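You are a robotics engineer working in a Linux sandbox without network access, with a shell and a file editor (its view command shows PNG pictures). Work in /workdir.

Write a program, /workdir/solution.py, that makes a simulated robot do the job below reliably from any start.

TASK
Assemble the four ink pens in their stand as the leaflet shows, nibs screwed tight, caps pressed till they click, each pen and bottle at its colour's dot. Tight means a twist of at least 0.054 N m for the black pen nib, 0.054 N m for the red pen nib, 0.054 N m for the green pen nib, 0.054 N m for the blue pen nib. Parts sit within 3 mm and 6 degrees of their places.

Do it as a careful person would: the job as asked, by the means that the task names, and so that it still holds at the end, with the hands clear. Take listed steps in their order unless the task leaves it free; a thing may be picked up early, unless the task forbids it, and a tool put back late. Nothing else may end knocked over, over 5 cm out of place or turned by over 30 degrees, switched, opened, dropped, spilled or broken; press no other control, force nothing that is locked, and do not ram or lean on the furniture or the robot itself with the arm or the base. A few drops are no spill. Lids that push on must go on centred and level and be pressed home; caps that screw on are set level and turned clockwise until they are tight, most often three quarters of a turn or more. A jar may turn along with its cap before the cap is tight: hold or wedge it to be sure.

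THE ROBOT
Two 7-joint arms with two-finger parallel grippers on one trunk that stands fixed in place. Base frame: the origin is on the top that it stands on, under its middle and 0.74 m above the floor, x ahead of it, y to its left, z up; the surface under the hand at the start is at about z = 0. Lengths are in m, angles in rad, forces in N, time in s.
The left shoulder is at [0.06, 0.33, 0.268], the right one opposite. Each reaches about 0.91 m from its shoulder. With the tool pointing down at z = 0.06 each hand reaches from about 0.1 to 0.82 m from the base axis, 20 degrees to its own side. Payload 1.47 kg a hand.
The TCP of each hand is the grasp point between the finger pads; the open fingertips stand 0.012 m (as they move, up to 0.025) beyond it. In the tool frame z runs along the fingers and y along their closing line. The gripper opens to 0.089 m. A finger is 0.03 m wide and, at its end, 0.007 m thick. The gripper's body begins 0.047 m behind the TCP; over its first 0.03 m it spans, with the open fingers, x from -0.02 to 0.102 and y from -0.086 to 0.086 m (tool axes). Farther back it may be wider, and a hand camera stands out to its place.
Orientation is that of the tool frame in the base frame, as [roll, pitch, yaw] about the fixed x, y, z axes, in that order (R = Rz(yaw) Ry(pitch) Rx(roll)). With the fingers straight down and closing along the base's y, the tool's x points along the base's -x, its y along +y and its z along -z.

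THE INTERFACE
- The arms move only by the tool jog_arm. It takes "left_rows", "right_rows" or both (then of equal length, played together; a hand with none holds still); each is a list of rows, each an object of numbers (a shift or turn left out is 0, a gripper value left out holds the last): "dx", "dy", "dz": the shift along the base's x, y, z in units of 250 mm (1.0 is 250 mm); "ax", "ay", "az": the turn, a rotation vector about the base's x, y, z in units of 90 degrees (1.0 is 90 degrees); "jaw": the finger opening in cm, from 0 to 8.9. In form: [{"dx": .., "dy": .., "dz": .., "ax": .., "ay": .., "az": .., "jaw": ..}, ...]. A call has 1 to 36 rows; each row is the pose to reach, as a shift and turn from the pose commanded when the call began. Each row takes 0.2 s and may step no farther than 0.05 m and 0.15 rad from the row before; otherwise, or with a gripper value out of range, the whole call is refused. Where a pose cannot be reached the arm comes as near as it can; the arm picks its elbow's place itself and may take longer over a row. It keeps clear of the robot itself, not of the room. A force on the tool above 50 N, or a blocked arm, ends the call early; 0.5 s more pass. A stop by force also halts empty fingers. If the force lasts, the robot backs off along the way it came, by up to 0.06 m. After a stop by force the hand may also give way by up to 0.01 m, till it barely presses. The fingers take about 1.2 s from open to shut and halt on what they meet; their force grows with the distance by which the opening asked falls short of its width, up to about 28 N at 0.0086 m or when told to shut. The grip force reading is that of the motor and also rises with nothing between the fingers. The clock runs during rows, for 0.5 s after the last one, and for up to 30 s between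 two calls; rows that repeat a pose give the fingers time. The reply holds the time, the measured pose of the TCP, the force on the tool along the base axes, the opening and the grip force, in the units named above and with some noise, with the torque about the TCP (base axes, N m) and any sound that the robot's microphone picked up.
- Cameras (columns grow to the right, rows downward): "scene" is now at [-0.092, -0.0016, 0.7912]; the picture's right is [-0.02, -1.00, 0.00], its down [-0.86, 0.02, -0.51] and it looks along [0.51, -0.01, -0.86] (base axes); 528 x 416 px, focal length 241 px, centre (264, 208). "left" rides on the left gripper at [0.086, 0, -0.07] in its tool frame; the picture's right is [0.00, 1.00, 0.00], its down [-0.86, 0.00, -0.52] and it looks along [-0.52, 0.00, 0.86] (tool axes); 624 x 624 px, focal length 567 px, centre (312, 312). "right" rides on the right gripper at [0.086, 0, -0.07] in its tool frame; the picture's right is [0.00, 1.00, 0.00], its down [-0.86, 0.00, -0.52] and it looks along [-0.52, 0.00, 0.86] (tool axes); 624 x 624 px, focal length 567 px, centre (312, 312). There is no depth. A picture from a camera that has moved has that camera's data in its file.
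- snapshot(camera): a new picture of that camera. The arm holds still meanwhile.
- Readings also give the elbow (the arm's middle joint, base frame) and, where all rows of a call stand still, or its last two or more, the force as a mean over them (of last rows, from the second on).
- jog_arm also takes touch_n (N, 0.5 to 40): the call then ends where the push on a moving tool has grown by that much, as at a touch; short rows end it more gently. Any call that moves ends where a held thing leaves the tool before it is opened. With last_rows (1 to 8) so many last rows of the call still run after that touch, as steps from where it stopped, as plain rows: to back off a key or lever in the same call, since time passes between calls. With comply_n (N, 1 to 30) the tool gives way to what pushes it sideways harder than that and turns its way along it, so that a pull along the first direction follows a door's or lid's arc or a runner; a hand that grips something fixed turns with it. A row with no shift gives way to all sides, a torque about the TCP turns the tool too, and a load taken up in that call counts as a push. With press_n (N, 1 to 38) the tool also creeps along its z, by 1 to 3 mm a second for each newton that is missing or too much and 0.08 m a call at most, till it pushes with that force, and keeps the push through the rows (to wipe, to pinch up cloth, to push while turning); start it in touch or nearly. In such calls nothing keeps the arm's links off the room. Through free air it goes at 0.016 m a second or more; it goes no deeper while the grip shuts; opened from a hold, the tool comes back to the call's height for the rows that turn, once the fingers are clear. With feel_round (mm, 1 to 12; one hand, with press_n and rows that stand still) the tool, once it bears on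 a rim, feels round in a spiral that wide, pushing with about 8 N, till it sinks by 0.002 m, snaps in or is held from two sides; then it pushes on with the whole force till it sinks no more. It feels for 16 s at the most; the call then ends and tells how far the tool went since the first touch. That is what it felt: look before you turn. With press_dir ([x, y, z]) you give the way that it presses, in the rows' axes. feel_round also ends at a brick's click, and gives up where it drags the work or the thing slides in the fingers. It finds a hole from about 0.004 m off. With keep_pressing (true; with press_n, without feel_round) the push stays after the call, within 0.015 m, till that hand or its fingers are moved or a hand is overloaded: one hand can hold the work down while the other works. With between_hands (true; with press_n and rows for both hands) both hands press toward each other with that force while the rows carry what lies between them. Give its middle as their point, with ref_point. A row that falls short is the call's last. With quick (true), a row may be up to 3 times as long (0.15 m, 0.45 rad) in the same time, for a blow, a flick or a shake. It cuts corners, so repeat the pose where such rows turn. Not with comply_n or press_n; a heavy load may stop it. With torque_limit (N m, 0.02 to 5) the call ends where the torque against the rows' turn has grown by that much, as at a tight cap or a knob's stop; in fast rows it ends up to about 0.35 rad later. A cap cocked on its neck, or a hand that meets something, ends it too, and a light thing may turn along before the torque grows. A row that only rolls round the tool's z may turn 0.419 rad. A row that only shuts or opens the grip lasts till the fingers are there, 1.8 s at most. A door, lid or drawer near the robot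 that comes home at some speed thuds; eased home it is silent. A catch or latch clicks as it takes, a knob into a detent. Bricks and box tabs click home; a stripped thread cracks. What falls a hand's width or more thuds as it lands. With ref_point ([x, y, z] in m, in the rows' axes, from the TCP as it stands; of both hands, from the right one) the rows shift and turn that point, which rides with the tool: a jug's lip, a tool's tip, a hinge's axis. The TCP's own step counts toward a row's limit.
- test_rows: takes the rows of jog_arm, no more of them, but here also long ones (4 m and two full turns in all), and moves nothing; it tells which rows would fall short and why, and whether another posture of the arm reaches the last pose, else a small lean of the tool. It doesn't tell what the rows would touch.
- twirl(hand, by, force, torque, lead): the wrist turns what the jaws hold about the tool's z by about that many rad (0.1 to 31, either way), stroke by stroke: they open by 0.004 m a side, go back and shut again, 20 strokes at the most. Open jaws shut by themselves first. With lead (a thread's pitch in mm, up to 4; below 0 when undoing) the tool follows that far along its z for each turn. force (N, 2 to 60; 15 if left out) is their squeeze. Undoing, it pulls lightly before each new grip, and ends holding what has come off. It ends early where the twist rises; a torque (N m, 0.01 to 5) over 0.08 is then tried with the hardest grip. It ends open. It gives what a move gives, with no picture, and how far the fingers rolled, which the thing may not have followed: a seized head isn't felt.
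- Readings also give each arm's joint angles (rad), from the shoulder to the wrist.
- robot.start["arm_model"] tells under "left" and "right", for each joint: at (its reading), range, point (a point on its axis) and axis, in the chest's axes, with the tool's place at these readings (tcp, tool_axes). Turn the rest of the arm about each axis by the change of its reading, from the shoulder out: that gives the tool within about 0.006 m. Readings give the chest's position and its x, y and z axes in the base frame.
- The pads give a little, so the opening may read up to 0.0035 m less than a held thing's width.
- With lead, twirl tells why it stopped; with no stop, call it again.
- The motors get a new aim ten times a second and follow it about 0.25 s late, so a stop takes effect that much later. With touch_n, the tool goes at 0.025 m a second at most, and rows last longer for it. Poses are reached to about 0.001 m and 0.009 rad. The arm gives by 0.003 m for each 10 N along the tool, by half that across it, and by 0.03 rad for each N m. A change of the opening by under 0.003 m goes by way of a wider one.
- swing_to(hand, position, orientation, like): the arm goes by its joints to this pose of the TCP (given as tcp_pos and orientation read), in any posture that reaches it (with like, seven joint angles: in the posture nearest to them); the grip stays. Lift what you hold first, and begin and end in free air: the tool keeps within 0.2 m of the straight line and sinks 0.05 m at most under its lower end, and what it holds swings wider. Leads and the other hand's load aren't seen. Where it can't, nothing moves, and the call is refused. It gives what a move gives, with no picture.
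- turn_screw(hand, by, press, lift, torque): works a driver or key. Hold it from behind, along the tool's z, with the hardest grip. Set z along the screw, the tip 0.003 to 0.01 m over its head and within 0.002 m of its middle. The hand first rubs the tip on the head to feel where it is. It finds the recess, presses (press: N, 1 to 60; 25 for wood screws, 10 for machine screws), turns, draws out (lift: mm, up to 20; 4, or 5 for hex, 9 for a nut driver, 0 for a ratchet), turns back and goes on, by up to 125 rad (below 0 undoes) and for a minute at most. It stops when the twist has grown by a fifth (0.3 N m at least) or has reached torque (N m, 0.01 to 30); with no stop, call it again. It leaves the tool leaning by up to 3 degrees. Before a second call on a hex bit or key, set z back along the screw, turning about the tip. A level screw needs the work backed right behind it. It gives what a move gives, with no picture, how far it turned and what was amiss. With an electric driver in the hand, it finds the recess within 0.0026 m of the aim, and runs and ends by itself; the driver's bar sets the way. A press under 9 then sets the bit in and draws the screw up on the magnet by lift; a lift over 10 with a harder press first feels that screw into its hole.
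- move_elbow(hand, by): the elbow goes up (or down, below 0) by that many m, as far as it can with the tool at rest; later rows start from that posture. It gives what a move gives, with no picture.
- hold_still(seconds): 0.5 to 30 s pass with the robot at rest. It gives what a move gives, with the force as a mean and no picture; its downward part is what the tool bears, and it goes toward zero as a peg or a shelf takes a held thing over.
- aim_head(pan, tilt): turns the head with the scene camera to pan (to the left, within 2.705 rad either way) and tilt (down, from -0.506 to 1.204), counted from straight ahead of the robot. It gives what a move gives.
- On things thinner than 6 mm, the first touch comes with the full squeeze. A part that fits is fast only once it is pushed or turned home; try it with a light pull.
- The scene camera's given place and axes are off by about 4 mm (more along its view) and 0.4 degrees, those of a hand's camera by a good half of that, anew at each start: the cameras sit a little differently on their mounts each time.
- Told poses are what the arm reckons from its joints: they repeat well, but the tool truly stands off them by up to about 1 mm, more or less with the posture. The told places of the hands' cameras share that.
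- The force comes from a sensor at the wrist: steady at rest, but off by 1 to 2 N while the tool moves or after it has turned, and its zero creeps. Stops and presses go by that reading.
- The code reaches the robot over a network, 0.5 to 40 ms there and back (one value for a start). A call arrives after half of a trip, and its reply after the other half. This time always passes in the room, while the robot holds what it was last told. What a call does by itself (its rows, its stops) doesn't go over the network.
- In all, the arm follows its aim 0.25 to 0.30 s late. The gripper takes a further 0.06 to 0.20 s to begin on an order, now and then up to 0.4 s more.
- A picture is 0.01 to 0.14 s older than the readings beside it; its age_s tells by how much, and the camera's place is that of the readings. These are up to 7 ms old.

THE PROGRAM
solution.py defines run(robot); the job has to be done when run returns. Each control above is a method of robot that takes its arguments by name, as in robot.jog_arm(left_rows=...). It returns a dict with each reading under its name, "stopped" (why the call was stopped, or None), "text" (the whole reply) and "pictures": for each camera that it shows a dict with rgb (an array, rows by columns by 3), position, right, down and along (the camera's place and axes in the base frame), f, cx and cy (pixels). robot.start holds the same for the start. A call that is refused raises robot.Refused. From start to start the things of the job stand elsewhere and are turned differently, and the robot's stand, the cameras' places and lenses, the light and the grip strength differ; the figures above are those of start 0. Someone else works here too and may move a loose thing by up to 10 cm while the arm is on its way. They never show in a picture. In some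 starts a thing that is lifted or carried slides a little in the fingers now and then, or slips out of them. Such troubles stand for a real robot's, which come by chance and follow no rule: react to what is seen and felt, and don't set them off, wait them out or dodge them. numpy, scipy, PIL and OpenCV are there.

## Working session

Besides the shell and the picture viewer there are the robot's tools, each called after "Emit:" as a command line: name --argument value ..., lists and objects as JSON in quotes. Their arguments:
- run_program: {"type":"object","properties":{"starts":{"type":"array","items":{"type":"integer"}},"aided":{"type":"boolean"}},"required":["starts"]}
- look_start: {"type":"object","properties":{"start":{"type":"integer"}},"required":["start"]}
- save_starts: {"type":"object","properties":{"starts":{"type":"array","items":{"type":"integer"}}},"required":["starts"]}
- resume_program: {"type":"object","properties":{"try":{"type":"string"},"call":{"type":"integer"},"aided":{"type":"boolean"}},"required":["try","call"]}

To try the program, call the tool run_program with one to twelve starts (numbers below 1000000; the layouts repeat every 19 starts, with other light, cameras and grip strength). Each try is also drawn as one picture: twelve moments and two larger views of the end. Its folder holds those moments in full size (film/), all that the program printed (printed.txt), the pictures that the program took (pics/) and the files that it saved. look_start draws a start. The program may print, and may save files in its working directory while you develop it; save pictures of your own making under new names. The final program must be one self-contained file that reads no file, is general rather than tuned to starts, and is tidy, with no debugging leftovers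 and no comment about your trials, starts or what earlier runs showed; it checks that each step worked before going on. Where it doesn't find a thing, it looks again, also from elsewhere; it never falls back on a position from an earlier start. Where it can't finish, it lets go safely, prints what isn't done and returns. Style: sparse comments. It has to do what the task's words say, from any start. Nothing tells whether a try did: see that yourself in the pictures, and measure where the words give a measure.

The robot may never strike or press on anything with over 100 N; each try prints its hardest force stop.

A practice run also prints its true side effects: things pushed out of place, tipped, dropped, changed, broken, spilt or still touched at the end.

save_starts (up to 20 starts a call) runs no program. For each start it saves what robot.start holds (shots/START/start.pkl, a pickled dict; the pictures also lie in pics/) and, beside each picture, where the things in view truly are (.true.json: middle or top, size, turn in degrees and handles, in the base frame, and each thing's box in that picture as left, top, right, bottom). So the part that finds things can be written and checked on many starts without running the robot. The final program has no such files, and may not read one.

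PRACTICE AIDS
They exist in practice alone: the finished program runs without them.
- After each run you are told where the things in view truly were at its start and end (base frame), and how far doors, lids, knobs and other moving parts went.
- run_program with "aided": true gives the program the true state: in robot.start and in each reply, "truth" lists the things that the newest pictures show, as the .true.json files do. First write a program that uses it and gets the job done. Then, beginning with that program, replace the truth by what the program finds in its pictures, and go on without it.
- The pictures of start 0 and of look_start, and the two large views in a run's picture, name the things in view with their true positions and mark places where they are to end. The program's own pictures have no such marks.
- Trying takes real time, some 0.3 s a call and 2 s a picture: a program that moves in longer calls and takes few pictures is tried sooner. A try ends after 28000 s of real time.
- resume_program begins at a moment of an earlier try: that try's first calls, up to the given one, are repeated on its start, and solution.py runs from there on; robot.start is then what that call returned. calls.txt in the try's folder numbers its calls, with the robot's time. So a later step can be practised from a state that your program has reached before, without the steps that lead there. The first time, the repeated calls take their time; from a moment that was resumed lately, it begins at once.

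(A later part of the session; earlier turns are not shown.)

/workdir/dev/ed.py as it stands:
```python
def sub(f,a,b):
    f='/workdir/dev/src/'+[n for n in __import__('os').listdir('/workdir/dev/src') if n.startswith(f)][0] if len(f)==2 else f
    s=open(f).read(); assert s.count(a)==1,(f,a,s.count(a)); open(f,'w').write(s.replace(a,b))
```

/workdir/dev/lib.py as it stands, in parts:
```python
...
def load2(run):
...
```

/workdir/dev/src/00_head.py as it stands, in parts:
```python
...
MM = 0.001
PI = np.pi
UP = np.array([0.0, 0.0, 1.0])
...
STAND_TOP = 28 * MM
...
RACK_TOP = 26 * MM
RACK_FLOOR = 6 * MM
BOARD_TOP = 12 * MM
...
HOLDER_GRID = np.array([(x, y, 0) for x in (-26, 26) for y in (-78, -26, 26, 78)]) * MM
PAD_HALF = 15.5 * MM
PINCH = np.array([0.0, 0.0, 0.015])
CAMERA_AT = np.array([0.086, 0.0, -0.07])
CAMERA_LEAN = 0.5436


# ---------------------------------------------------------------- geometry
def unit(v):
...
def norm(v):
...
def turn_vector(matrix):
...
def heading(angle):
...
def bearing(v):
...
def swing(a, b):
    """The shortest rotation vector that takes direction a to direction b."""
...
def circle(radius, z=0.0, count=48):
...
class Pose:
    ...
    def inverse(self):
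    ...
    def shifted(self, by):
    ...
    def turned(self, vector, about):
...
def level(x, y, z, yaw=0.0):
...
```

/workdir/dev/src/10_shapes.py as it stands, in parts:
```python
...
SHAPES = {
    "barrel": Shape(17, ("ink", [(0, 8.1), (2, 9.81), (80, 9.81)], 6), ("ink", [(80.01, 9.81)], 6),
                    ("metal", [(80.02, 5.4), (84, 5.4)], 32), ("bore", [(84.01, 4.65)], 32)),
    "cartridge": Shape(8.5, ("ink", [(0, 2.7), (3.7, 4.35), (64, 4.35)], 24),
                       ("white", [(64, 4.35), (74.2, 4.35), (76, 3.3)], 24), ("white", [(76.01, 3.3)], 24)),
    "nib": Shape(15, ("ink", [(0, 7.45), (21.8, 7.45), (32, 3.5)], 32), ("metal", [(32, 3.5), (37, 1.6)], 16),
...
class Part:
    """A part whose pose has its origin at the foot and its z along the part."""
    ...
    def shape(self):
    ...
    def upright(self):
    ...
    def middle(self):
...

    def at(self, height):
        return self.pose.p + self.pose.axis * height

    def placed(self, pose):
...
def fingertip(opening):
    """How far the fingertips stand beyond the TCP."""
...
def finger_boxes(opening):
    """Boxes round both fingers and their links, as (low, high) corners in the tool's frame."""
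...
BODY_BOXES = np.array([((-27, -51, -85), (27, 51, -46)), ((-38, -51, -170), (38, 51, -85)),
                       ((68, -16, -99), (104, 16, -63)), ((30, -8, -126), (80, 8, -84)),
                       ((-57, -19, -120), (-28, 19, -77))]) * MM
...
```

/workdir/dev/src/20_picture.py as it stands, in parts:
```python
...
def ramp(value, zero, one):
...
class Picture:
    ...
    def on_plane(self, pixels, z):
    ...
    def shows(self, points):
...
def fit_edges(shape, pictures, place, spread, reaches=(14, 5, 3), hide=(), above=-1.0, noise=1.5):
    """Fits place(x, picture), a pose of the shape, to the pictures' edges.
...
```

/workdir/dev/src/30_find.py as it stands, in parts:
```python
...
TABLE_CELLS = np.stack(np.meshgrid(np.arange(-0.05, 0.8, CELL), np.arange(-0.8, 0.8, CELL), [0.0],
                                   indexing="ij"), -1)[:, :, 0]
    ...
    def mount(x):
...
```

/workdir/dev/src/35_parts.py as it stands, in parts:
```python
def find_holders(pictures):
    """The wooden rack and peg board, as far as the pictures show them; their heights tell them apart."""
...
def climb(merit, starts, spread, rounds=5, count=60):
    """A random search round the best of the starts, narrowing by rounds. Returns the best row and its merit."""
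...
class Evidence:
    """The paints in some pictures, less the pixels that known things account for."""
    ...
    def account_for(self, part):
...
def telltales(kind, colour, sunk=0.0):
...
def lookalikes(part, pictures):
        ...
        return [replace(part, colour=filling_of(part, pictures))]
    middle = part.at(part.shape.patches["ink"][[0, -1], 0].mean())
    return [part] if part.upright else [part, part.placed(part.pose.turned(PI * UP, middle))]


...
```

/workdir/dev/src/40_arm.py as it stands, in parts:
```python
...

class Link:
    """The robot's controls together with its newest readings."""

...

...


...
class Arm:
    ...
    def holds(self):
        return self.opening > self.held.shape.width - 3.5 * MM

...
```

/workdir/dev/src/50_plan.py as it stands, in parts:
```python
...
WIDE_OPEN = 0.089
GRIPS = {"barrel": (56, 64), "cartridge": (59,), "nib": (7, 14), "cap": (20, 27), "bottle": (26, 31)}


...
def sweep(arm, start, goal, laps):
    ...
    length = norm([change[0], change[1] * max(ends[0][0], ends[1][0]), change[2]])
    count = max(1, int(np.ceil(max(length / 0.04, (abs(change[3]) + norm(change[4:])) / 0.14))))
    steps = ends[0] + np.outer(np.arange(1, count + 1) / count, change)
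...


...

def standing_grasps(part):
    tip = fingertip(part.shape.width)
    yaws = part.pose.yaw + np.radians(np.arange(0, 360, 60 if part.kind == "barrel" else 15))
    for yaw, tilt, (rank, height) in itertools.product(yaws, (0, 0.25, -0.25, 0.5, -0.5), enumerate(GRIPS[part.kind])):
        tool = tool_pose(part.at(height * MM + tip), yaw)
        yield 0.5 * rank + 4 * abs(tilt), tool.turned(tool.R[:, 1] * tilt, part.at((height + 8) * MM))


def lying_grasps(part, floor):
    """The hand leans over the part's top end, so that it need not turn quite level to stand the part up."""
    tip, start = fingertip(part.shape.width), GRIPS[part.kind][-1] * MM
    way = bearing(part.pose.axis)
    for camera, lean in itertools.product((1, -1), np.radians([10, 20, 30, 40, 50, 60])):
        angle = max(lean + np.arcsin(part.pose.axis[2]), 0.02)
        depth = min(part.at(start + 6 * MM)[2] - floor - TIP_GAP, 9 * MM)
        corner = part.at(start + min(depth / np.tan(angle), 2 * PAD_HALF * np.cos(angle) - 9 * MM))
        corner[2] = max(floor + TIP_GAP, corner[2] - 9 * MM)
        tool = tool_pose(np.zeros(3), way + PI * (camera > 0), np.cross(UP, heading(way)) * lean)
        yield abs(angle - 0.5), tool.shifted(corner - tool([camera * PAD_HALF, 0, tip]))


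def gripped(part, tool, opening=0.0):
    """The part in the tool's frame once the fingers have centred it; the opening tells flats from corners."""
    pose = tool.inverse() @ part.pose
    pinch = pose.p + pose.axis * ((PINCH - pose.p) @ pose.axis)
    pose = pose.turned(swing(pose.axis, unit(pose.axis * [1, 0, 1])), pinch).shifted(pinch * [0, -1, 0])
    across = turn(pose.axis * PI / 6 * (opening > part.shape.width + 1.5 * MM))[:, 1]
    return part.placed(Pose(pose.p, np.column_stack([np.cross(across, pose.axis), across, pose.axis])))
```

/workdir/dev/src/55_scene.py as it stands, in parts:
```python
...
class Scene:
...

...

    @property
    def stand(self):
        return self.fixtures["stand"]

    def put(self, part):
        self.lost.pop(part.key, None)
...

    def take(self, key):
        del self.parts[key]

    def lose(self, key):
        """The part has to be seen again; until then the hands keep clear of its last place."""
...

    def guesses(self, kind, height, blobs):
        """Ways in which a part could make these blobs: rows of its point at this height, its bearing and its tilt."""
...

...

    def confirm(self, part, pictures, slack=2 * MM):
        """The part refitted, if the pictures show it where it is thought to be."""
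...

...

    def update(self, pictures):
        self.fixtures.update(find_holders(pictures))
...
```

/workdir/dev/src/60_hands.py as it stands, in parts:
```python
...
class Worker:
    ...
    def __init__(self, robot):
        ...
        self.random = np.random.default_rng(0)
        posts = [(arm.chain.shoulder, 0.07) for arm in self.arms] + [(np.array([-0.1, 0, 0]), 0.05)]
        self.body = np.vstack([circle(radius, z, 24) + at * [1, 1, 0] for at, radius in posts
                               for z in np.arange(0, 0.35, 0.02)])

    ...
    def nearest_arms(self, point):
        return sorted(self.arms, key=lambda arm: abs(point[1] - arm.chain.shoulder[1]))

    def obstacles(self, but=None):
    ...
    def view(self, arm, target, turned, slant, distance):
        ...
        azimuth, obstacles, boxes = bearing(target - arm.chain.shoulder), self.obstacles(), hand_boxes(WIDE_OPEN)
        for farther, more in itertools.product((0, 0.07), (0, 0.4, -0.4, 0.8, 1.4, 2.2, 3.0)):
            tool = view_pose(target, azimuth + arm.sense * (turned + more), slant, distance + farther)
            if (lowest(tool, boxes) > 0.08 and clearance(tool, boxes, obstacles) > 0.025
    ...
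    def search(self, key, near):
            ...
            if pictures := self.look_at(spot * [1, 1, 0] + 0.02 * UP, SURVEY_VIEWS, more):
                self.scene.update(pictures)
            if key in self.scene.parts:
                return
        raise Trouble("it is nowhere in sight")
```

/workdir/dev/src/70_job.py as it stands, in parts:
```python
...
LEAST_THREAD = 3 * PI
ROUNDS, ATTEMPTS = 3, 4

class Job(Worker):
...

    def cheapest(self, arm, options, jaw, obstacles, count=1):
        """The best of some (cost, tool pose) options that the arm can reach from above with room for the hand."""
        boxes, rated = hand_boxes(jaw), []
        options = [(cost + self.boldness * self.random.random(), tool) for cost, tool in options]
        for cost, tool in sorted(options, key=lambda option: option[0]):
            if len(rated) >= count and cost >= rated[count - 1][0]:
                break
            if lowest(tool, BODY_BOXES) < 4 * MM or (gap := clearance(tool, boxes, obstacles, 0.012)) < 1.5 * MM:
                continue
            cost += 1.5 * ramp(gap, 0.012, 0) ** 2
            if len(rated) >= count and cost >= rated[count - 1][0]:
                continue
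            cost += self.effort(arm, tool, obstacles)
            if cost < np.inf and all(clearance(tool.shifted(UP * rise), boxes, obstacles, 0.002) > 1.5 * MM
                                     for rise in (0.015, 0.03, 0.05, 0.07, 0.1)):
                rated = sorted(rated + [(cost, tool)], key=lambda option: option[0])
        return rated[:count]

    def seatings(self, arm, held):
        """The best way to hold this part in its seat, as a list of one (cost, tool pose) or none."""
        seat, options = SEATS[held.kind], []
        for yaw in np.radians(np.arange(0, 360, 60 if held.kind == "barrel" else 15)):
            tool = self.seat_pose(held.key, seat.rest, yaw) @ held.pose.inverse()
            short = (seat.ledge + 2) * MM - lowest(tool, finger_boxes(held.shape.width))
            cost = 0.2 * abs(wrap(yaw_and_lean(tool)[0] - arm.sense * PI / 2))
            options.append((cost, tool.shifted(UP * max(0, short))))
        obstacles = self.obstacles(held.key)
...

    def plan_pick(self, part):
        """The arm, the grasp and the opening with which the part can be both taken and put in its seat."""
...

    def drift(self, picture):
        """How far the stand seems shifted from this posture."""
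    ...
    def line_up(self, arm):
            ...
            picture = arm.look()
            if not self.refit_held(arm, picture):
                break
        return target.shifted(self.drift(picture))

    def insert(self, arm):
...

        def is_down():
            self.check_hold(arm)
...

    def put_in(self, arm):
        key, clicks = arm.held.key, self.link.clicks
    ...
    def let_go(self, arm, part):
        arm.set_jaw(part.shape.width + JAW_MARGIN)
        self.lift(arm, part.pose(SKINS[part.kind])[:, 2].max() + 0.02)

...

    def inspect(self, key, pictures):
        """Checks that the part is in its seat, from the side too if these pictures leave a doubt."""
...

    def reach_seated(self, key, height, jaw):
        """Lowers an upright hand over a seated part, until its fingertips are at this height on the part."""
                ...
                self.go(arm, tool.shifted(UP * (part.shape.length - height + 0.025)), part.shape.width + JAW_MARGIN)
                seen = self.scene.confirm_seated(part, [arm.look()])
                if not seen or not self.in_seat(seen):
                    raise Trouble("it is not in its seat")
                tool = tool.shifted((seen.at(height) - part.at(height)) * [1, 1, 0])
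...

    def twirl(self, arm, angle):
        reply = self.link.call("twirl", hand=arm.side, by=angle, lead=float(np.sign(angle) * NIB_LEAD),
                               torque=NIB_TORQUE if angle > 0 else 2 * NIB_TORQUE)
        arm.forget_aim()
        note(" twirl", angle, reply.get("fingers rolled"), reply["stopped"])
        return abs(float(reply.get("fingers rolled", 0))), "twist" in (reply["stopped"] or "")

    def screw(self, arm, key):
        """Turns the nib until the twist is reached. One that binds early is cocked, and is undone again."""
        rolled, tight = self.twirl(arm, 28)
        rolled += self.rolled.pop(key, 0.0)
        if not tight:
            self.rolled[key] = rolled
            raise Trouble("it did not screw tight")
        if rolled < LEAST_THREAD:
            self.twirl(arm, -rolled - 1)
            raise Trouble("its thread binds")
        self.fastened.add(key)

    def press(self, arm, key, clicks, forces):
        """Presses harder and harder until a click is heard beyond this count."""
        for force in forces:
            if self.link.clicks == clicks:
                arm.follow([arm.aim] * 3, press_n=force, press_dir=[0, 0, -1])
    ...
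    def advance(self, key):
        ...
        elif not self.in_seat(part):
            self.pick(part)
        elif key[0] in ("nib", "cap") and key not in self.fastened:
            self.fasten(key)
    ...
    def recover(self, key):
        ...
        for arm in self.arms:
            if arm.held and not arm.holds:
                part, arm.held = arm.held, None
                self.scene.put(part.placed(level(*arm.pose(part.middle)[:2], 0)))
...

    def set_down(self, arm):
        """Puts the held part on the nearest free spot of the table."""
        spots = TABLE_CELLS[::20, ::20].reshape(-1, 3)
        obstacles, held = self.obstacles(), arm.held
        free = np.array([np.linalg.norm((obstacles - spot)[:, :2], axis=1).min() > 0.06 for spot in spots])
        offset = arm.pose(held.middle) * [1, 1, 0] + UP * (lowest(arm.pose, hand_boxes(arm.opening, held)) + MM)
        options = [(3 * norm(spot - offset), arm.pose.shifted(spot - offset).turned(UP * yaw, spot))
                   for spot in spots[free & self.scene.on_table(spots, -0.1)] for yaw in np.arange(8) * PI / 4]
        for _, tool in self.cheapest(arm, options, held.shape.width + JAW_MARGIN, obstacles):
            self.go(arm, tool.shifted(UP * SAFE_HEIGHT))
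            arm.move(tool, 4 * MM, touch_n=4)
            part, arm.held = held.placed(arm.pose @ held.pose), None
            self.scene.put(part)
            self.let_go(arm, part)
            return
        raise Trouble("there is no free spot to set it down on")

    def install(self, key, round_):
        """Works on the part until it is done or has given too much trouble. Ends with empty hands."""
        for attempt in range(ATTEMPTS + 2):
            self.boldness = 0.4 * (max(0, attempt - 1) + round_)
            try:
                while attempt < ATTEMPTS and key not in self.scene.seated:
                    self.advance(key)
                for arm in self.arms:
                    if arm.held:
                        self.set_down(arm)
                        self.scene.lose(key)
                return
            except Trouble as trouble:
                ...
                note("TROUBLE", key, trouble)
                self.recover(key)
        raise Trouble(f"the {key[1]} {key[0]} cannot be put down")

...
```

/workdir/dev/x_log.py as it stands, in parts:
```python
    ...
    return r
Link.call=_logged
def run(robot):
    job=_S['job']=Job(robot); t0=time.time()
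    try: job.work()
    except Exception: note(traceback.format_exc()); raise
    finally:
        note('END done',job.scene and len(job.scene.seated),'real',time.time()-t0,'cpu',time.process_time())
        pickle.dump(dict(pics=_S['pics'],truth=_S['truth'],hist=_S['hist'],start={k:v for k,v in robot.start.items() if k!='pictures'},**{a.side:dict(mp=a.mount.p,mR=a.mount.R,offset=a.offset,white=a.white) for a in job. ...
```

```bash
cd /workdir/dev && python3 - <<'EOF'
from ed import sub
import re
# ---- plan
s=open('src/50_plan.py').read()
a=s.index('def standing_grasps'); b=s.index('def gripped')
s=s[:a]+'''def standing_grasps(part):
    """Grasps with their costs. A tilted hand, held back a little, gets at parts close to the arm's own base."""
    tip = fingertip(part.shape.width)
    yaws = part.pose.yaw + np.radians(np.arange(0, 360, 60 if part.kind == "barrel" else 15))
    slants = [(0, 0)] + list(itertools.product((0.25, -0.25, 0.5, -0.5, 0.75, -0.75, 1, -1), (0, 7 * MM)))
    for yaw, (tilt, back), (rank, height) in itertools.product(yaws, slants, enumerate(GRIPS[part.kind])):
        tool = tool_pose(part.at(height * MM + tip), yaw)
        tool = tool.turned(tool.R[:, 1] * tilt, part.at((height + 8) * MM))
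        yield 0.4 * rank + 3 * abs(tilt) + 100 * back, tool.shifted(-back * unit(tool.axis * [1, 1, 0]))


def pinch(point, yaw, tilt, width, floor, aside=0.0):
    """The tool with the lowest part of its pads round this point, as deep as the floor allows."""
    tool = tool_pose(np.zeros(3), yaw, np.cross(UP, heading(yaw)) * tilt)
    depth = min(point[2] - floor(point)[0] - TIP_GAP, 9 * MM)
    return tool.shifted(point - depth * UP - tool([aside - np.sign(tilt) * PAD_HALF, 0, fingertip(width)]))


def lying_grasps(part, floor):
    """The hand leans over the part's top end, so that it need not turn quite level to hold the part upright."""
    start, way, slope = GRIPS[part.kind][-1] * MM, bearing(part.pose.axis), np.arcsin(part.pose.axis[2])
    depth = min(part.at(start + 6 * MM)[2] - floor(part.at(start + 6 * MM))[0] - TIP_GAP, 9 * MM)
    for camera, lean in itertools.product((1, -1), np.radians([10, 20, 30, 40, 50, 60])):
        angle = lean + slope
        if 0.02 < angle < 1.2 and depth > MM:
            point = part.at(start + min(depth / np.tan(angle), 2 * PAD_HALF * np.cos(angle) - 9 * MM))
            yield abs(angle - 0.5), pinch(point, way + PI * (camera < 0), camera * lean, part.shape.width, floor)


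def any_grasps(part, floor):
    """Grasps that are good enough to move the part elsewhere, however it lies."""
    stout = part.shape.profile[part.shape.profile[:, 1] > 0.95 * part.shape.radius, 0]
    step = 180 if abs(part.pose.axis[2]) < 0.95 else 15
    yaws = bearing(part.pose.axis) + np.radians(np.arange(0, 360, step))
    for height, yaw, (tilt, aside) in itertools.product(np.linspace(stout[0] + 6 * MM, stout[-1] - 6 * MM, 5), yaws, PINCHES):
        point = part.at(height)
        if part.top - point[2] < 0.045 and point[2] > floor(point)[0] + 3 * MM:
            cost = 20 * abs(height - stout.mean()) + 2 * abs(tilt) + 40 * abs(aside)
            yield cost, pinch(point, yaw, tilt, part.shape.width, floor, aside)


'''+s[b:]
s=s.replace('''    pinch = pose.p + pose.axis * ((PINCH - pose.p) @ pose.axis)
    pose = pose.turned(swing(pose.axis, unit(pose.axis * [1, 0, 1])), pinch).shifted(pinch * [0, -1, 0])''','''    waist = pose.p + pose.axis * ((PAD_MIDDLE - pose.p) @ pose.axis)
    pose = pose.turned(swing(pose.axis, unit(pose.axis * [1, 0, 1])), waist).shifted(waist * [0, -1, 0])''')
open('src/50_plan.py','w').write(s)
sub('00','PINCH = ','PAD_MIDDLE = ')
sub('50','"nib": (7, 14), "cap": (20, 27), "bottle": (26, 31)}\n','''"nib": (7, 10.5, 14), "cap": (20, 27), "bottle": (26, 31)}
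PINCHES = [(0, aside * MM) for aside in (0, 7, -7, 13, -13)] + [(tilt, 0) for tilt in (0.35, -0.35, 0.7, -0.7)]
''')
sub('50','''max(length / 0.04, (abs''','''max(length / (0.022 if arm.held else 0.04), (abs''')
sub('10','''    def at(self, height):''','''    @property
    def top(self):
        return max(float(self.pose(corners)[:, 2].max()) for corners in self.shape.corners)

    def at(self, height):''')
# ---- arm
sub('40','''        return self.opening > self.held.shape.width - 3.5 * MM''','''        return self.opening > 0.5 * self.held.shape.width''')
# ---- hands
sub('60','''        posts = [(arm.chain.shoulder, 0.07) for arm in self.arms] + [(np.array([-0.1, 0, 0]), 0.05)]
        self.body = np.vstack([circle(radius, z, 24) + at * [1, 1, 0] for at, radius in posts
                               for z in np.arange(0, 0.35, 0.02)])''','''        posts = [arm.chain.shoulder * [1, 1, 0] for arm in self.arms] + [HEAD_POST]
        self.body = np.vstack([circle(np.interp(z, [0, 0.16], [0.07, 0.054]), z, 32) + post
                               for post in posts for z in np.arange(0, 0.35, 0.012)])''')
sub('00','CAMERA_LEAN = 0.5436\n','CAMERA_LEAN = 0.5436\nHEAD_POST = np.array([-0.1, 0.0, 0.0])\n')
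sub('60','''        return sorted(self.arms, key=lambda arm: abs(point[1] - arm.chain.shoulder[1]))
''','''        """The arms that can work at this point without coming near the other one, the nearer first."""
        near, far = sorted(self.arms, key=lambda arm: abs(point[1] - arm.chain.shoulder[1]))
        shared = near.sense * (point[1] - self.scene.stand.p[1]) < 0.22 and norm((point - near.chain.shoulder)[:2]) > 0.22
        return [near, far] if shared else [near]
''')
sub('60','''        for farther, more in itertools.product((0, 0.07), (0, 0.4, -0.4, 0.8, 1.4, 2.2, 3.0)):
            tool = view_pose(target, azimuth + arm.sense * (turned + more), slant, distance + farther)''','''        for (slant, distance), more in itertools.product(((slant, distance), (slant, distance + 0.07), (0.85, 0.3)),
                                                         (0, 0.4, -0.4, 0.8, 1.4, 2.2, 3.0)):
            tool = view_pose(target, azimuth + arm.sense * (turned + more), slant, distance)''')
sub('60','''                self.scene.update(pictures)
            if key in self.scene.parts:
                return
        raise Trouble("it is nowhere in sight")''','''                self.scene.update(pictures, key)
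            if key in self.scene.parts:
                return
        raise Missing("it is nowhere in sight")''')
sub('40','''class Link:''','''class Missing(Trouble):
    """A whole search did not bring a part to light."""


class Link:''')
# ---- perception
sub('35','''    middle = part.at(part.shape.patches["ink"][[0, -1], 0].mean())
    return [part] if part.upright else [part, part.placed(part.pose.turned(PI * UP, middle))]''','''    middle = part.at(part.shape.patches["ink"][[0, -1], 0].mean())
    pivots = [part.pose.R[:, 0]] + [UP] * (0.1 < abs(part.pose.axis[2]) < 0.4)
    return [part] + [part.placed(part.pose.turned(PI * pivot, middle)) for pivot in pivots]''')
sub('35','pivots = [part.pose.R[:, 0]] + [UP] * (0.1 < abs(part.pose.axis[2]) < 0.4)','pivots = [part.pose.R[:, 0]] + [UP] * bool(0.1 < abs(part.pose.axis[2]) < 0.4)')
s=open('src/55_scene.py').read()
a=s.index('    def guesses('); b=s.index('    def confirm(')
s=s[:a]+'''    def guesses(self, kind, height, blobs, leaning):
        """Ways in which a part could make these blobs: rows of its point at this height, its bearing and its tilt.

        Each set of rows comes with their spread and with how deep the part is then in a hole.
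        """
        def rows(tilt, z):
            spots = np.array([picture.on_plane(centre, z) for picture, centre in blobs]).reshape(-1, 3)
            ways = np.arange(18) * PI / 9 if tilt else [0]
            return np.array([(*spot, way, tilt) for spot in spots[self.on_table(spots)] for way in ways]).reshape(-1, 5)

        for tilt, floor in itertools.product(np.radians([0] + RESTING_TILTS[kind]), (0, BOARD_TOP, RACK_TOP, STAND_TOP)):
            resting = rows(tilt, floor + ((SHAPES[kind].profile - [height, 0]) @ [-np.cos(tilt), np.sin(tilt)]).max())
            yield resting[np.abs(self.floor(resting[:, :3]) - floor) < MM], [3 * MM, 3 * MM, 0, 0.12, 0], 0.0
        if "rack" in self.fixtures and kind in ("barrel", "cartridge"):
            rack, sunk = self.fixtures["rack"], RACK_TOP - RACK_FLOOR
            holes = rack(HOLDER_GRID + UP * (height - sunk))
            yield np.array([(*hole, rack.yaw, 0) for hole in holes]), [MM, MM, 0, 0, 0], sunk
        if leaning:
            grid = itertools.product(np.radians(np.arange(20, 170, 20)), np.arange(0.012, 0.07, 0.01))
            yield np.vstack([rows(tilt, z) for tilt, z in grid]), [4 * MM, 4 * MM, 4 * MM, 0.15, 0.15], 0.0

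    def candidates(self, evidence, colour, kinds, leaning):
        """Parts that would explain the blobs of this paint, the likeliest first, and whether their tilt is free."""
        def merit(rows):
            axes = directions(rows[:, 3], rows[:, 4])
            return evidence.likeness(telltales(kind, colour, sunk), rows[:, :3] - height * axes, axes)[0]

        blobs, ranked = list(evidence.blobs(colour)), []
        for kind in sorted(set(kinds)):
            height = telltales(kind, colour)[0][0][[0, -1], 0].mean()
            for rows, spread, sunk in self.guesses(kind, height, blobs, kind == leaning):
                merits = np.concatenate([[]] + [merit(rows[i:i + 4000]) for i in range(0, len(rows), 4000)])
                rows = rows[np.argsort(-merits)[:np.sum(merits > 0.22)]]
                while len(rows):
                    near, free = np.linalg.norm(rows[:, :2] - rows[0, :2], axis=1) < 0.02, spread[4] > 0
                    row, score = climb(merit, rows[near][:200], np.array(spread), *((6, 100) if free else (3, 30)))
                    ranked.append((score, Part(kind, colour, resting_pose(row[:3], height, *row[3:])), free))
                    rows = rows[~near]
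        ranked.sort(key=lambda entry: -entry[0])
        return [(part, free) for score, part, free in ranked if score > 0.3
                and not any(s > score + 0.2 and norm(rival.middle - part.middle) < 0.02 for s, rival, _ in ranked)][:30]

    def settle(self, part, pictures, free):
        """Fits the part as resting on its surface, or as leaning on something if that fits clearly better."""
        fits = [(part, 0.0) if free else self.fit(part, pictures)]
        doubtful = free or 0.35 < fits[0][1] < 0.8 and not self.sunk(part)
        if doubtful and sum(picture.shows(part.middle)[0] for picture in pictures) > 1:
            leaning, support = self.fit(fits[0][0], pictures, 4 * MM, free=True)
            fits.append((leaning, support - 0.1))
        part, support = max(fits, key=lambda fit: fit[1])
        return part, support - 0.1 * (part.pose.axis[2] < -0.95)

    def spot_parts(self, pictures, known=(), wanted=(None, None)):
        """The parts that the pictures show besides the known ones. The wanted one may lean any way."""
        def rating(fit):
            score, views = self.likeness(fit[0], evidence)
            return (score + fit[1] + 0.2 * min(views, 2)) * (score > 0.3 and fit[1] > 0.5 and views > 0.4)

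        evidence = self.evidence(pictures, known)
        taken, found = {part.key for part in known}, []
        for colour in ("green", "blue", "red", "black"):
            for _ in range(3):
                keys = [key for key in ALL_PARTS
                        if key not in taken and colour == ("black" if key[0] == "bottle" else key[1])]
                candidates = self.candidates(evidence, colour, [kind for kind, _ in keys], wanted in keys and wanted[0])
                fits = [self.settle(option, pictures, free) for part, free in candidates
                        for option in lookalikes(part, pictures) if option.key in keys]
                count = len(found)
                while fits and rating(best := max(fits, key=rating)):
                    note("  spotted", best[0], self.likeness(best[0], evidence), best[1])
                    found.append(best[0])
                    taken.add(best[0].key)
                    evidence.account_for(best[0])
                    fits = [fit for fit in fits if fit[0].key not in taken]
                if len(found) == count:
                    break
        return found

'''+s[b:]
a=s.index('    def update(')
s=s[:a]+'''    def update(self, pictures, wanted=(None, None)):
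        for name, pose in find_holders(pictures).items():
            if norm(self.fixtures.get(name, pose).p - pose.p) < 0.2:
                self.fixtures[name] = pose
        for key, part in list(self.parts.items()):
            if key not in self.seated and self.likeness(part, Evidence(pictures))[1] > 0.8:
                self.lose(key)
        for part in self.spot_parts(pictures, list(self.parts.values()), wanted):
            self.put(part)


'''
open('src/55_scene.py','w').write(s)
# ---- job
s=open('src/70_job.py').read()
def between(a,b,new):
    global s
    i=s.index(a); j=s.index(b); s=s[:i]+new+s[j:]
between('    def cheapest(','    def seatings(','''    def cheapest(self, arm, options, jaw, obstacles, count=1):
        """The best of some (cost, tool pose) options that the arm can reach from above with room for the hand."""
        def beaten(cost):
            return len(rated) >= count and cost >= rated[count - 1][0]

        boxes, rated = hand_boxes(jaw), []
        options = [(cost + self.boldness * self.random.random(), tool) for cost, tool in options]
        for cost, tool in sorted(options, key=lambda option: option[0]):
            if beaten(cost):
                break
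            if lowest(tool, BODY_BOXES) < 4 * MM or lowest(tool, boxes) < MM or clearance(tool, boxes, self.body) < 0.016:
                continue
            gap = clearance(tool, boxes, obstacles, 0.012)
            cost += 1.5 * ramp(gap, 0.012, 0) ** 2
            if gap < 1.4 * MM or beaten(cost):
                continue
            cost += self.effort(arm, tool, obstacles)
            if cost < np.inf and all(clearance(tool.shifted(UP * rise), boxes, obstacles, 0.002) > 1.4 * MM
                                     for rise in (0.015, 0.03, 0.05, 0.07, 0.1)):
                rated = sorted(rated + [(cost, tool)], key=lambda option: option[0])
        return rated[:count]

''')
between('    def plan_pick(','    def drift(','''    def plan_pick(self, part, to_seat):
        """The arm, the grasp and the opening with which to take the part, or None."""
        floor = self.scene.floor
        grasps = list(any_grasps(part, floor) if not to_seat else
                      standing_grasps(part) if part.upright else lying_grasps(part, floor))
        for jaw in part.shape.width + np.array([1, 0.5]) * JAW_MARGIN:
            plans = []
            for rank, arm in enumerate(self.nearest_arms(part.middle)):
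                for cost, tool in self.cheapest(arm, grasps, jaw, self.obstacles(part.key), 5):
                    if not any(plan[0] < cost + rank + 0.5 for plan in plans):
                        endings = self.seatings(arm, gripped(part, tool)) if to_seat else [(0, None)]
                        plans += [(cost + rank + more, arm, tool) for more, _ in endings]
                if any(plan[0] < 1.5 for plan in plans):
                    break
            if plans:
                note(" plans", to_seat, *[(c, a.side, yaw_and_lean(t)[0], norm(yaw_and_lean(t)[1])) for c, a, t in sorted(plans, key=lambda p: p[0])[:2]], jaw)
                return *min(plans, key=lambda plan: plan[0])[1:], jaw
        return None

    def descend(self, arm, part, tool, jaw):
        """Looks at the part from above, and lowers the hand to it. Returns the part as it was seen."""
        rise = UP * (max(SAFE_HEIGHT, part.top + 0.015) - lowest(tool, hand_boxes(jaw)))
        self.go(arm, tool.shifted(rise), max(jaw, part.shape.width + JAW_MARGIN))
        seen = self.scene.confirm(part, [arm.look()], 3 * MM)
        if not seen:
            raise Trouble("it is no longer where it was")
        tool = seen.pose @ part.pose.inverse() @ tool
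        tool = tool.turned(turn_vector(part.pose.R @ seen.pose.R.T) * [1, 1, 0], tool(PAD_MIDDLE))
        arm.move(tool.shifted(rise - 4 * MM * UP), jaw=jaw)
        arm.move(tool, 5 * MM, touch_n=4)
        if arm.pose.p[2] > tool.p[2] + 2.5 * MM:
            raise Trouble("the hand met something on its way down")
        return seen

    def pick(self, part, arm, grasp, jaw):
        seen = self.descend(arm, part, grasp, jaw)
        arm.set_jaw(0)
        note(" shut", arm.opening * 1000, (arm.pose.inverse() @ seen.pose).p * 1000, arm.read("ft_force"))
        if abs(arm.opening - part.shape.width) > 3 * MM:
            raise Trouble("the fingers did not close on it")
        arm.held = gripped(seen, arm.pose, arm.opening)
        del self.scene.parts[part.key]
        arm.move(arm.aim.shifted(UP * 0.03), 0.01)
        self.check_hold(arm)

    def nudge(self, part):
        """Pushes a lying part by one end to where there is more room round it."""
        def room(shift):
            return min(things.query(core + shift)[0].min() - part.shape.radius, 0.025)

        obstacles, way, floor = self.obstacles(part.key), bearing(part.pose.axis), self.scene.floor
        things = cKDTree(obstacles[obstacles[:, 2] > floor(part.middle)[0] + 2 * MM])
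        core = np.linspace(part.at(0), part.at(part.shape.length), 9)
        pushes = [(heading(way + end), length * heading(way + end + veer))
                  for end, length, veer in itertools.product((0, PI), (0.03, 0.05), (0, 0.55, -0.55))]
        pushes = [(along, shift) for along, shift in pushes
                  if min(room(share * shift) for share in (0.25, 0.5, 0.75, 1)) > min(room(0), 0) - MM]
        pushes.sort(key=lambda push: 0.05 * norm(push[1]) - room(push[1]) + 0.02 * self.boldness * self.random.random())
        for (along, shift), arm in itertools.product(pushes, self.nearest_arms(part.middle)):
            behind, shift = part.middle - along * (part.shape.length / 2 + 0.012), shift + along * 0.005
            options = [(2 * abs(tilt) + 40 * abs(aside), pinch(behind, way + side, tilt, 0, floor, aside))
                       for side in (PI / 2, -PI / 2) for tilt, aside in PINCHES]
            options = [(cost, tool) for cost, tool in options if all(
                clearance(tool.shifted(share * shift), hand_boxes(0), obstacles) > 1.4 * MM for share in (0.3, 0.65, 1))]
            for _, tool in self.cheapest(arm, options, 0, obstacles):
                note(" nudge", arm.side, shift * 1000)
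                self.descend(arm, part, tool, 0)
                arm.move(arm.aim.shifted(shift), 4 * MM, touch_n=5)
                arm.move(arm.aim.shifted(-4 * MM * along))
                self.scene.put(part.placed(part.pose.shifted(shift)))
                return
        raise Trouble("there is no room to get at it")

    def fetch(self, part):
        """Takes the part up; one that cannot be taken so as to go into its seat is moved to a better place first."""
        if plan := self.plan_pick(part, to_seat=True):
            self.pick(part, *plan)
            return
        if plan := self.plan_pick(part, to_seat=False):
            self.pick(part, *plan)
            self.set_down(plan[0])
        else:
            self.nudge(part)
        raise Trouble("it had to be moved first")

    def check_hold(self, arm):
        if not arm.holds:
            raise Trouble("it slipped out of the fingers")

    def refit_held(self, arm, picture):
        """Measures how the part sits in the fingers, and tells how far its foot has moved in them."""
        def place(x, _=None):
            return arm.pose @ start.turned([0, x[3], 0], PAD_MIDDLE).shifted(x[:3])

        self.check_hold(arm)
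        held, fits = gripped(arm.held, level(0, 0, 0), arm.opening), []
        for pitch, slide in itertools.product((0, 0.2, -0.2, 0.4, -0.4, 0.6, -0.6, 0.8, -0.8), (0, 5, 10, 15, 20, -5)):
            start = held.pose.shifted(-slide * MM * held.pose.axis).turned([0, pitch, 0], PAD_MIDDLE)
            x, support = fit_edges(held.shape, [picture], place, [2 * MM, 0.8 * MM, 2 * MM, 0.06 if pitch else 0.03],
                                   (24, 10, 4, 3))
            fits.append((support - 0.05 * bool(fits) - 0.05 * bool(pitch), arm.pose.inverse() @ place(x)))
            if fits[-1][0] > 0.8:
                break
        support, pose = max(fits, key=lambda fit: fit[0])
        note(" in hand", (held.placed(pose).middle - arm.held.middle) * 1000, swing(held.pose.axis, pose.axis)[1], support, fits[0][0], len(fits))
        if support < 0.5:
            raise Trouble("it cannot be made out in the fingers")
        arm.held = held.placed(pose)
        return norm(pose.p - held.pose.p)

''')
s=s.replace('''            if not self.refit_held(arm, picture):
                break
        return target.shifted(self.drift(picture))''','''            if self.refit_held(arm, picture) < 3 * MM:
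                break
        jitter = min(self.boldness, 1) * 1.5 * MM * heading(self.random.uniform(0, 2 * PI))
        return target.shifted(self.drift(picture) + jitter)''')
between('        def is_down():','    def put_in(','''        def lower(force):
            arm.move(tool_at(deepest), 3 * MM, touch_n=force)
            self.check_hold(arm)
            note(" lowered", arm.pose(arm.held.pose.p)[2] / MM, deepest, arm.read("ft_force"))
            return arm.pose(arm.held.pose.p)[2] / MM

        seat, target = SEATS[arm.held.kind], self.line_up(arm)
        deepest = max(seat.rest - 1.5, seat.ledge + 1.5 - lowest(tool_at(0), finger_boxes(arm.opening)) / MM)
        arm.move(tool_at(seat.mouth + 8))
        foot = lower(4)
        if deepest + 4.5 < foot < seat.mouth - 1.5:
            foot = lower(9)
        if foot > deepest + 4.5 and not self.seen_seated(arm.held.key, [arm.look()]):
            raise Trouble("it does not go in")

''')
s=s.replace('''            options.append((cost, tool.shifted(UP * max(0, short))))''','''            if short < (seat.mouth - seat.rest - 7) * MM:
                options.append((cost, tool.shifted(UP * max(0, short))))''')
s=s.replace("self.lift(arm, part.pose(SKINS[part.kind])[:, 2].max() + 0.02)","self.lift(arm, part.top + 0.02)")
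between('    def inspect(','    def reach_seated(','''    def seen_seated(self, key, pictures):
        seen = self.scene.confirm_seated(self.as_seated(key), pictures)
        return seen if seen and self.in_seat(seen) else None

    def inspect(self, key, pictures):
        """Checks that the part is in its seat, from the side too if these pictures leave a doubt."""
        due, seen = self.as_seated(key), self.seen_seated(key, pictures)
        if not seen:
            pictures = self.look_at(due.at(due.shape.length), SEAT_VIEWS)
            seen = self.scene.confirm_seated(due, pictures, (SEATS[key[0]].mouth + 2) * MM)
        if not seen:
            raise Trouble("it is not in its seat")
        self.scene.put(seen)
        if not self.in_seat(seen):
            raise Trouble("it sits too high or askew")

''')
s=s.replace('''                seen = self.scene.confirm_seated(part, [arm.look()])
                if not seen or not self.in_seat(seen):
                    raise''','''                seen = self.seen_seated(key, [arm.look()])
                if not seen:
                    raise''')
between('    def twirl(','    def press(','''    def twirl(self, arm, angle):
        """Tells how far the fingers rolled, and why they stopped if they did."""
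        reply = self.link.call("twirl", hand=arm.side, by=angle, lead=float(np.sign(angle) * NIB_LEAD),
                               torque=NIB_TORQUE if angle > 0 else 2 * NIB_TORQUE)
        arm.forget_aim()
        note(" twirl", angle, reply.get("fingers rolled"), reply["stopped"])
        return abs(float(reply.get("fingers rolled", 0))), reply["stopped"] or ""

    def screw(self, arm, key):
        """Turns the nib until the twist is reached. One that binds early is cocked, and is undone again."""
        for angle in (24, 8):
            rolled, stop = self.twirl(arm, angle)
            self.rolled[key] = self.rolled.get(key, 0.0) + rolled
            if stop:
                break
        if "twist" not in stop:
            raise Trouble("it did not screw tight")
        if self.rolled[key] < LEAST_THREAD:
            self.twirl(arm, -self.rolled.pop(key) - 1)
            raise Trouble("its thread binds")
        self.fastened.add(key)

''')
s=s.replace("            self.pick(part)\n","            self.fetch(part)\n")
between('    def set_down(','    def install(','''    def set_down(self, arm):
        """Puts the held part on the nearest free spot of the table: standing if it is held so and stout, else lying."""
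        held, obstacles, tool = arm.held, self.obstacles(), arm.pose
        axis = (tool @ held.pose).axis
        if axis[2] < 0.98 or held.kind == "cartridge":
            ways = [tool.turned(tool.R[:, 1] * angle, tool.p) for angle in np.arange(-2, 2, 0.02)]
            tool = min((way for way in ways if way.axis[2] < -0.45 and way.R[2, 0] > -0.6),
                       key=lambda way: abs((way @ held.pose).axis[2]))
        skin = (tool @ held.pose)(SKINS[held.kind])
        under = tool(held.middle) * [1, 1, 0] + UP * (min(lowest(tool, finger_boxes(arm.opening)), skin[:, 2].min()) - TIP_GAP)
        spots = TABLE_CELLS[::15, ::15].reshape(-1, 3)
        room = cKDTree(obstacles[:, :2]).query(spots[:, :2])[0] - norm(np.ptp(skin[:, :2], axis=0)) / 2
        handy = (np.linalg.norm((spots - arm.chain.shoulder)[:, :2], axis=1) > 0.25) & (spots[:, 0] > 0.08)
        options = [(3 * norm(spot - under) + 0.1 * abs(yaw), tool.shifted(spot - under).turned(UP * yaw, spot))
                   for spot in spots[(room > 0.045) & handy & self.scene.on_table(spots, -0.1)]
                   if arm in self.nearest_arms(spot) for yaw in np.arange(-4, 4) * PI / 4]
        for _, tool in self.cheapest(arm, options, held.shape.width + JAW_MARGIN, obstacles):
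            self.go(arm, tool.shifted(UP * SAFE_HEIGHT))
            arm.move(tool, 4 * MM, touch_n=4)
            part, arm.held = held.placed(arm.pose @ held.pose), None
            note(" set down", part)
            self.scene.put(part)
            self.let_go(arm, part)
            return
        raise Trouble("there is no free spot to set it down on")

''')
s=s.replace('''                self.recover(key)
        raise Trouble(f"the''','''                if isinstance(trouble, Missing):
                    return
                self.recover(key)
        raise Trouble(f"the''')
s=s.replace('''            if arm.held and not arm.holds:
                part''','''            if arm.held:
                arm.set_jaw(0)
            if arm.held and not arm.holds:
                part''')
s=s.replace('ROUNDS, ATTEMPTS = 3, 4','ROUNDS, ATTEMPTS = 3, 5')
open('src/70_job.py','w').write(s)
sub('55','''    def take(self, key):
        del self.parts[key]

''','')
EOF
cat > x_force.py <<'EOF'

# forced drops, no screwing or pressing
_F=dict(rng=None,done=set(),P=0.5)
_follow=Arm.follow
def _dropping(self,poses,jaw=None,**o):
    if self.held and len(poses)>6 and not o and self.held.key not in _F['done']:
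        if _F['rng'] is None: _F['rng']=np.random.default_rng(int(abs(self.mount.p[0])*1e9))
        _F['done'].add(self.held.key)
        if _F['rng'].random()<_F['P']:
            k=int(_F['rng'].integers(2,min(len(poses),33))); rows=self.rows(poses[:k+2])
            for j,r in enumerate(rows[self.side+'_rows']): r['jaw']=0 if j<k-1 else self.held.shape.width*100+0.8
            self.link.call('jog_arm',**rows); self.forget_aim(); note('FORCED',self.held.key,poses[k](self.held.middle)*1000)
            return dict(stopped='forced')
    return _follow(self,poses,jaw,**o)
Arm.follow=_dropping
SEATS['nib']=Seat(104,89.4,89.4,86); SEATS['cap']=Seat(131,88,88,86)
Job.screw=lambda self,arm,key: self.fastened.add(key)
Job.press=lambda self,arm,key,c,f: self.fastened.add(key)
Job.fasten=lambda self,key: self.fastened.add(key)
ROUNDS=1; ATTEMPTS=6
_step=Job.step
def _step2(self,kind):
    order=list(SEATS); i=order.index(kind)
    for key in sorted((k for k in ALL_PARTS if k[0]==kind),key=lambda k:-self.scene.places[k[1]]):
        if i in (0,4) or (order[i-1],key[1]) in self.scene.seated:
            self.install(key,0)
            if key not in self.scene.seated: note('FAILED',key)
    return True
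Job.step=_step2
EOF
python3 - <<'EOF'
s=open('/workdir/dev/x_log.py').read()
s=s.replace("Link.call=_logged\n","""Link.call=_logged
def _name(key): return {'sepia':'sepia ink bottle','white':'pen cleaner bottle'}.get(key[1]) or f"{key[1]} {'ink' if key[0]=='cartridge' else 'pen'} {key[0]}"
_fetch=Job.fetch
def _fetch2(self,part):
    t=_S['truth'].get(_name(part.key))
    if t and (not part.upright or t['tilt']>5 or norm(part.middle-t['centre'])>0.004): note(' FETCH',part,'true',(t['centre']-part.middle)*1000,t['tilt'],t['yaw'],np.degrees(bearing(part.pose.axis)))
    return _fetch(self,part)
Job.fetch=_fetch2
_print=print
def print(*a,**k):
    if k or a[0].startswith(('Not','The')): _print(*a,**k)
""")
open('/workdir/dev/x_log.py','w').write(s)
EOF
cat > t14.py <<'EOF'
from lib import *
import lib
for run in sys.argv[1:]:
    D,E,get=load2(run)
    class R: start=D['start']
    job=Job(R); n=[n for n in E if E[n]['scene'] and len(E[n]['scene']['parts'])>10][0]; S=job.scene=get(n).scene; o=[]
    for k in ALL_PARTS:
        t=time.time(); p=S.parts[k]; plan=job.plan_pick(p,True)
        if not plan or norm(yaw_and_lean(plan[1])[1])>0.01: o.append('%s r%.0f %s %.1fs'%(k[0][:3],1000*np.hypot(p.middle[0]-.06,abs(p.middle[1])-.33),plan and (plan[0].side[0],round(norm(yaw_and_lean(plan[1])[1]),2)),time.time()-t))
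        S.put(job.as_seated(k))
    print(run,'; '.join(o))
    P=[get(m) for m in E if m<n][-5:-2]; S.parts={}; t=time.time(); print(len(S.spot_parts(P,(),('cap','black'))),time.time()-t)
    S.parts={}
    for k in (('cap','black'),('nib','black')):
      for r in (0.09,0.097,0.11):
        t=time.time();plan=job.plan_pick(Part(*k,level(0.06+r,-0.33,0)),True); print(k,r,plan and yaw_and_lean(plan[1]),round(time.time()-t,1))
EOF
python3 t14.py 013_start4
```

```text
013_start4 bar r219 ('l', 0.25) 0.2s; bar r117 ('l', 0.75) 0.2s; bar r167 ('l', 0.5) 0.2s; car r166 ('l', 0.5) 0.4s; car r115 ('l', 0.75) 0.3s; car r218 ('l', 0.25) 0.2s; nib r208 ('r', 0.25) 1.1s; nib r129 ('r', 0.75) 0.9s; nib r103 ('r', 0.75) 0.8s; cap r166 ('r', 0.5) 0.7s; cap r166 ('r', 0.5) 0.5s; cap r235 ('r', 0.25) 0.4s; cap r333 None 0.7s; bot r270 ('r', 0.25) 1.2s
9 2.6541409492492676
('cap', 'black') 0.09 None 0.8
('cap', 'black') 0.097 (3.141592653589793, array([ 0.  ,  0.75, -0.  ])) 0.5
('cap', 'black') 0.11 (3.141592653589793, array([ 0.  ,  0.75, -0.  ])) 0.6
('nib', 'black') 0.09 None 0.8
('nib', 'black') 0.097 None 0.8
('nib', 'black') 0.11 (-2.356194490192345, array([-0.53,  0.53,  0.  ])) 0.6
```

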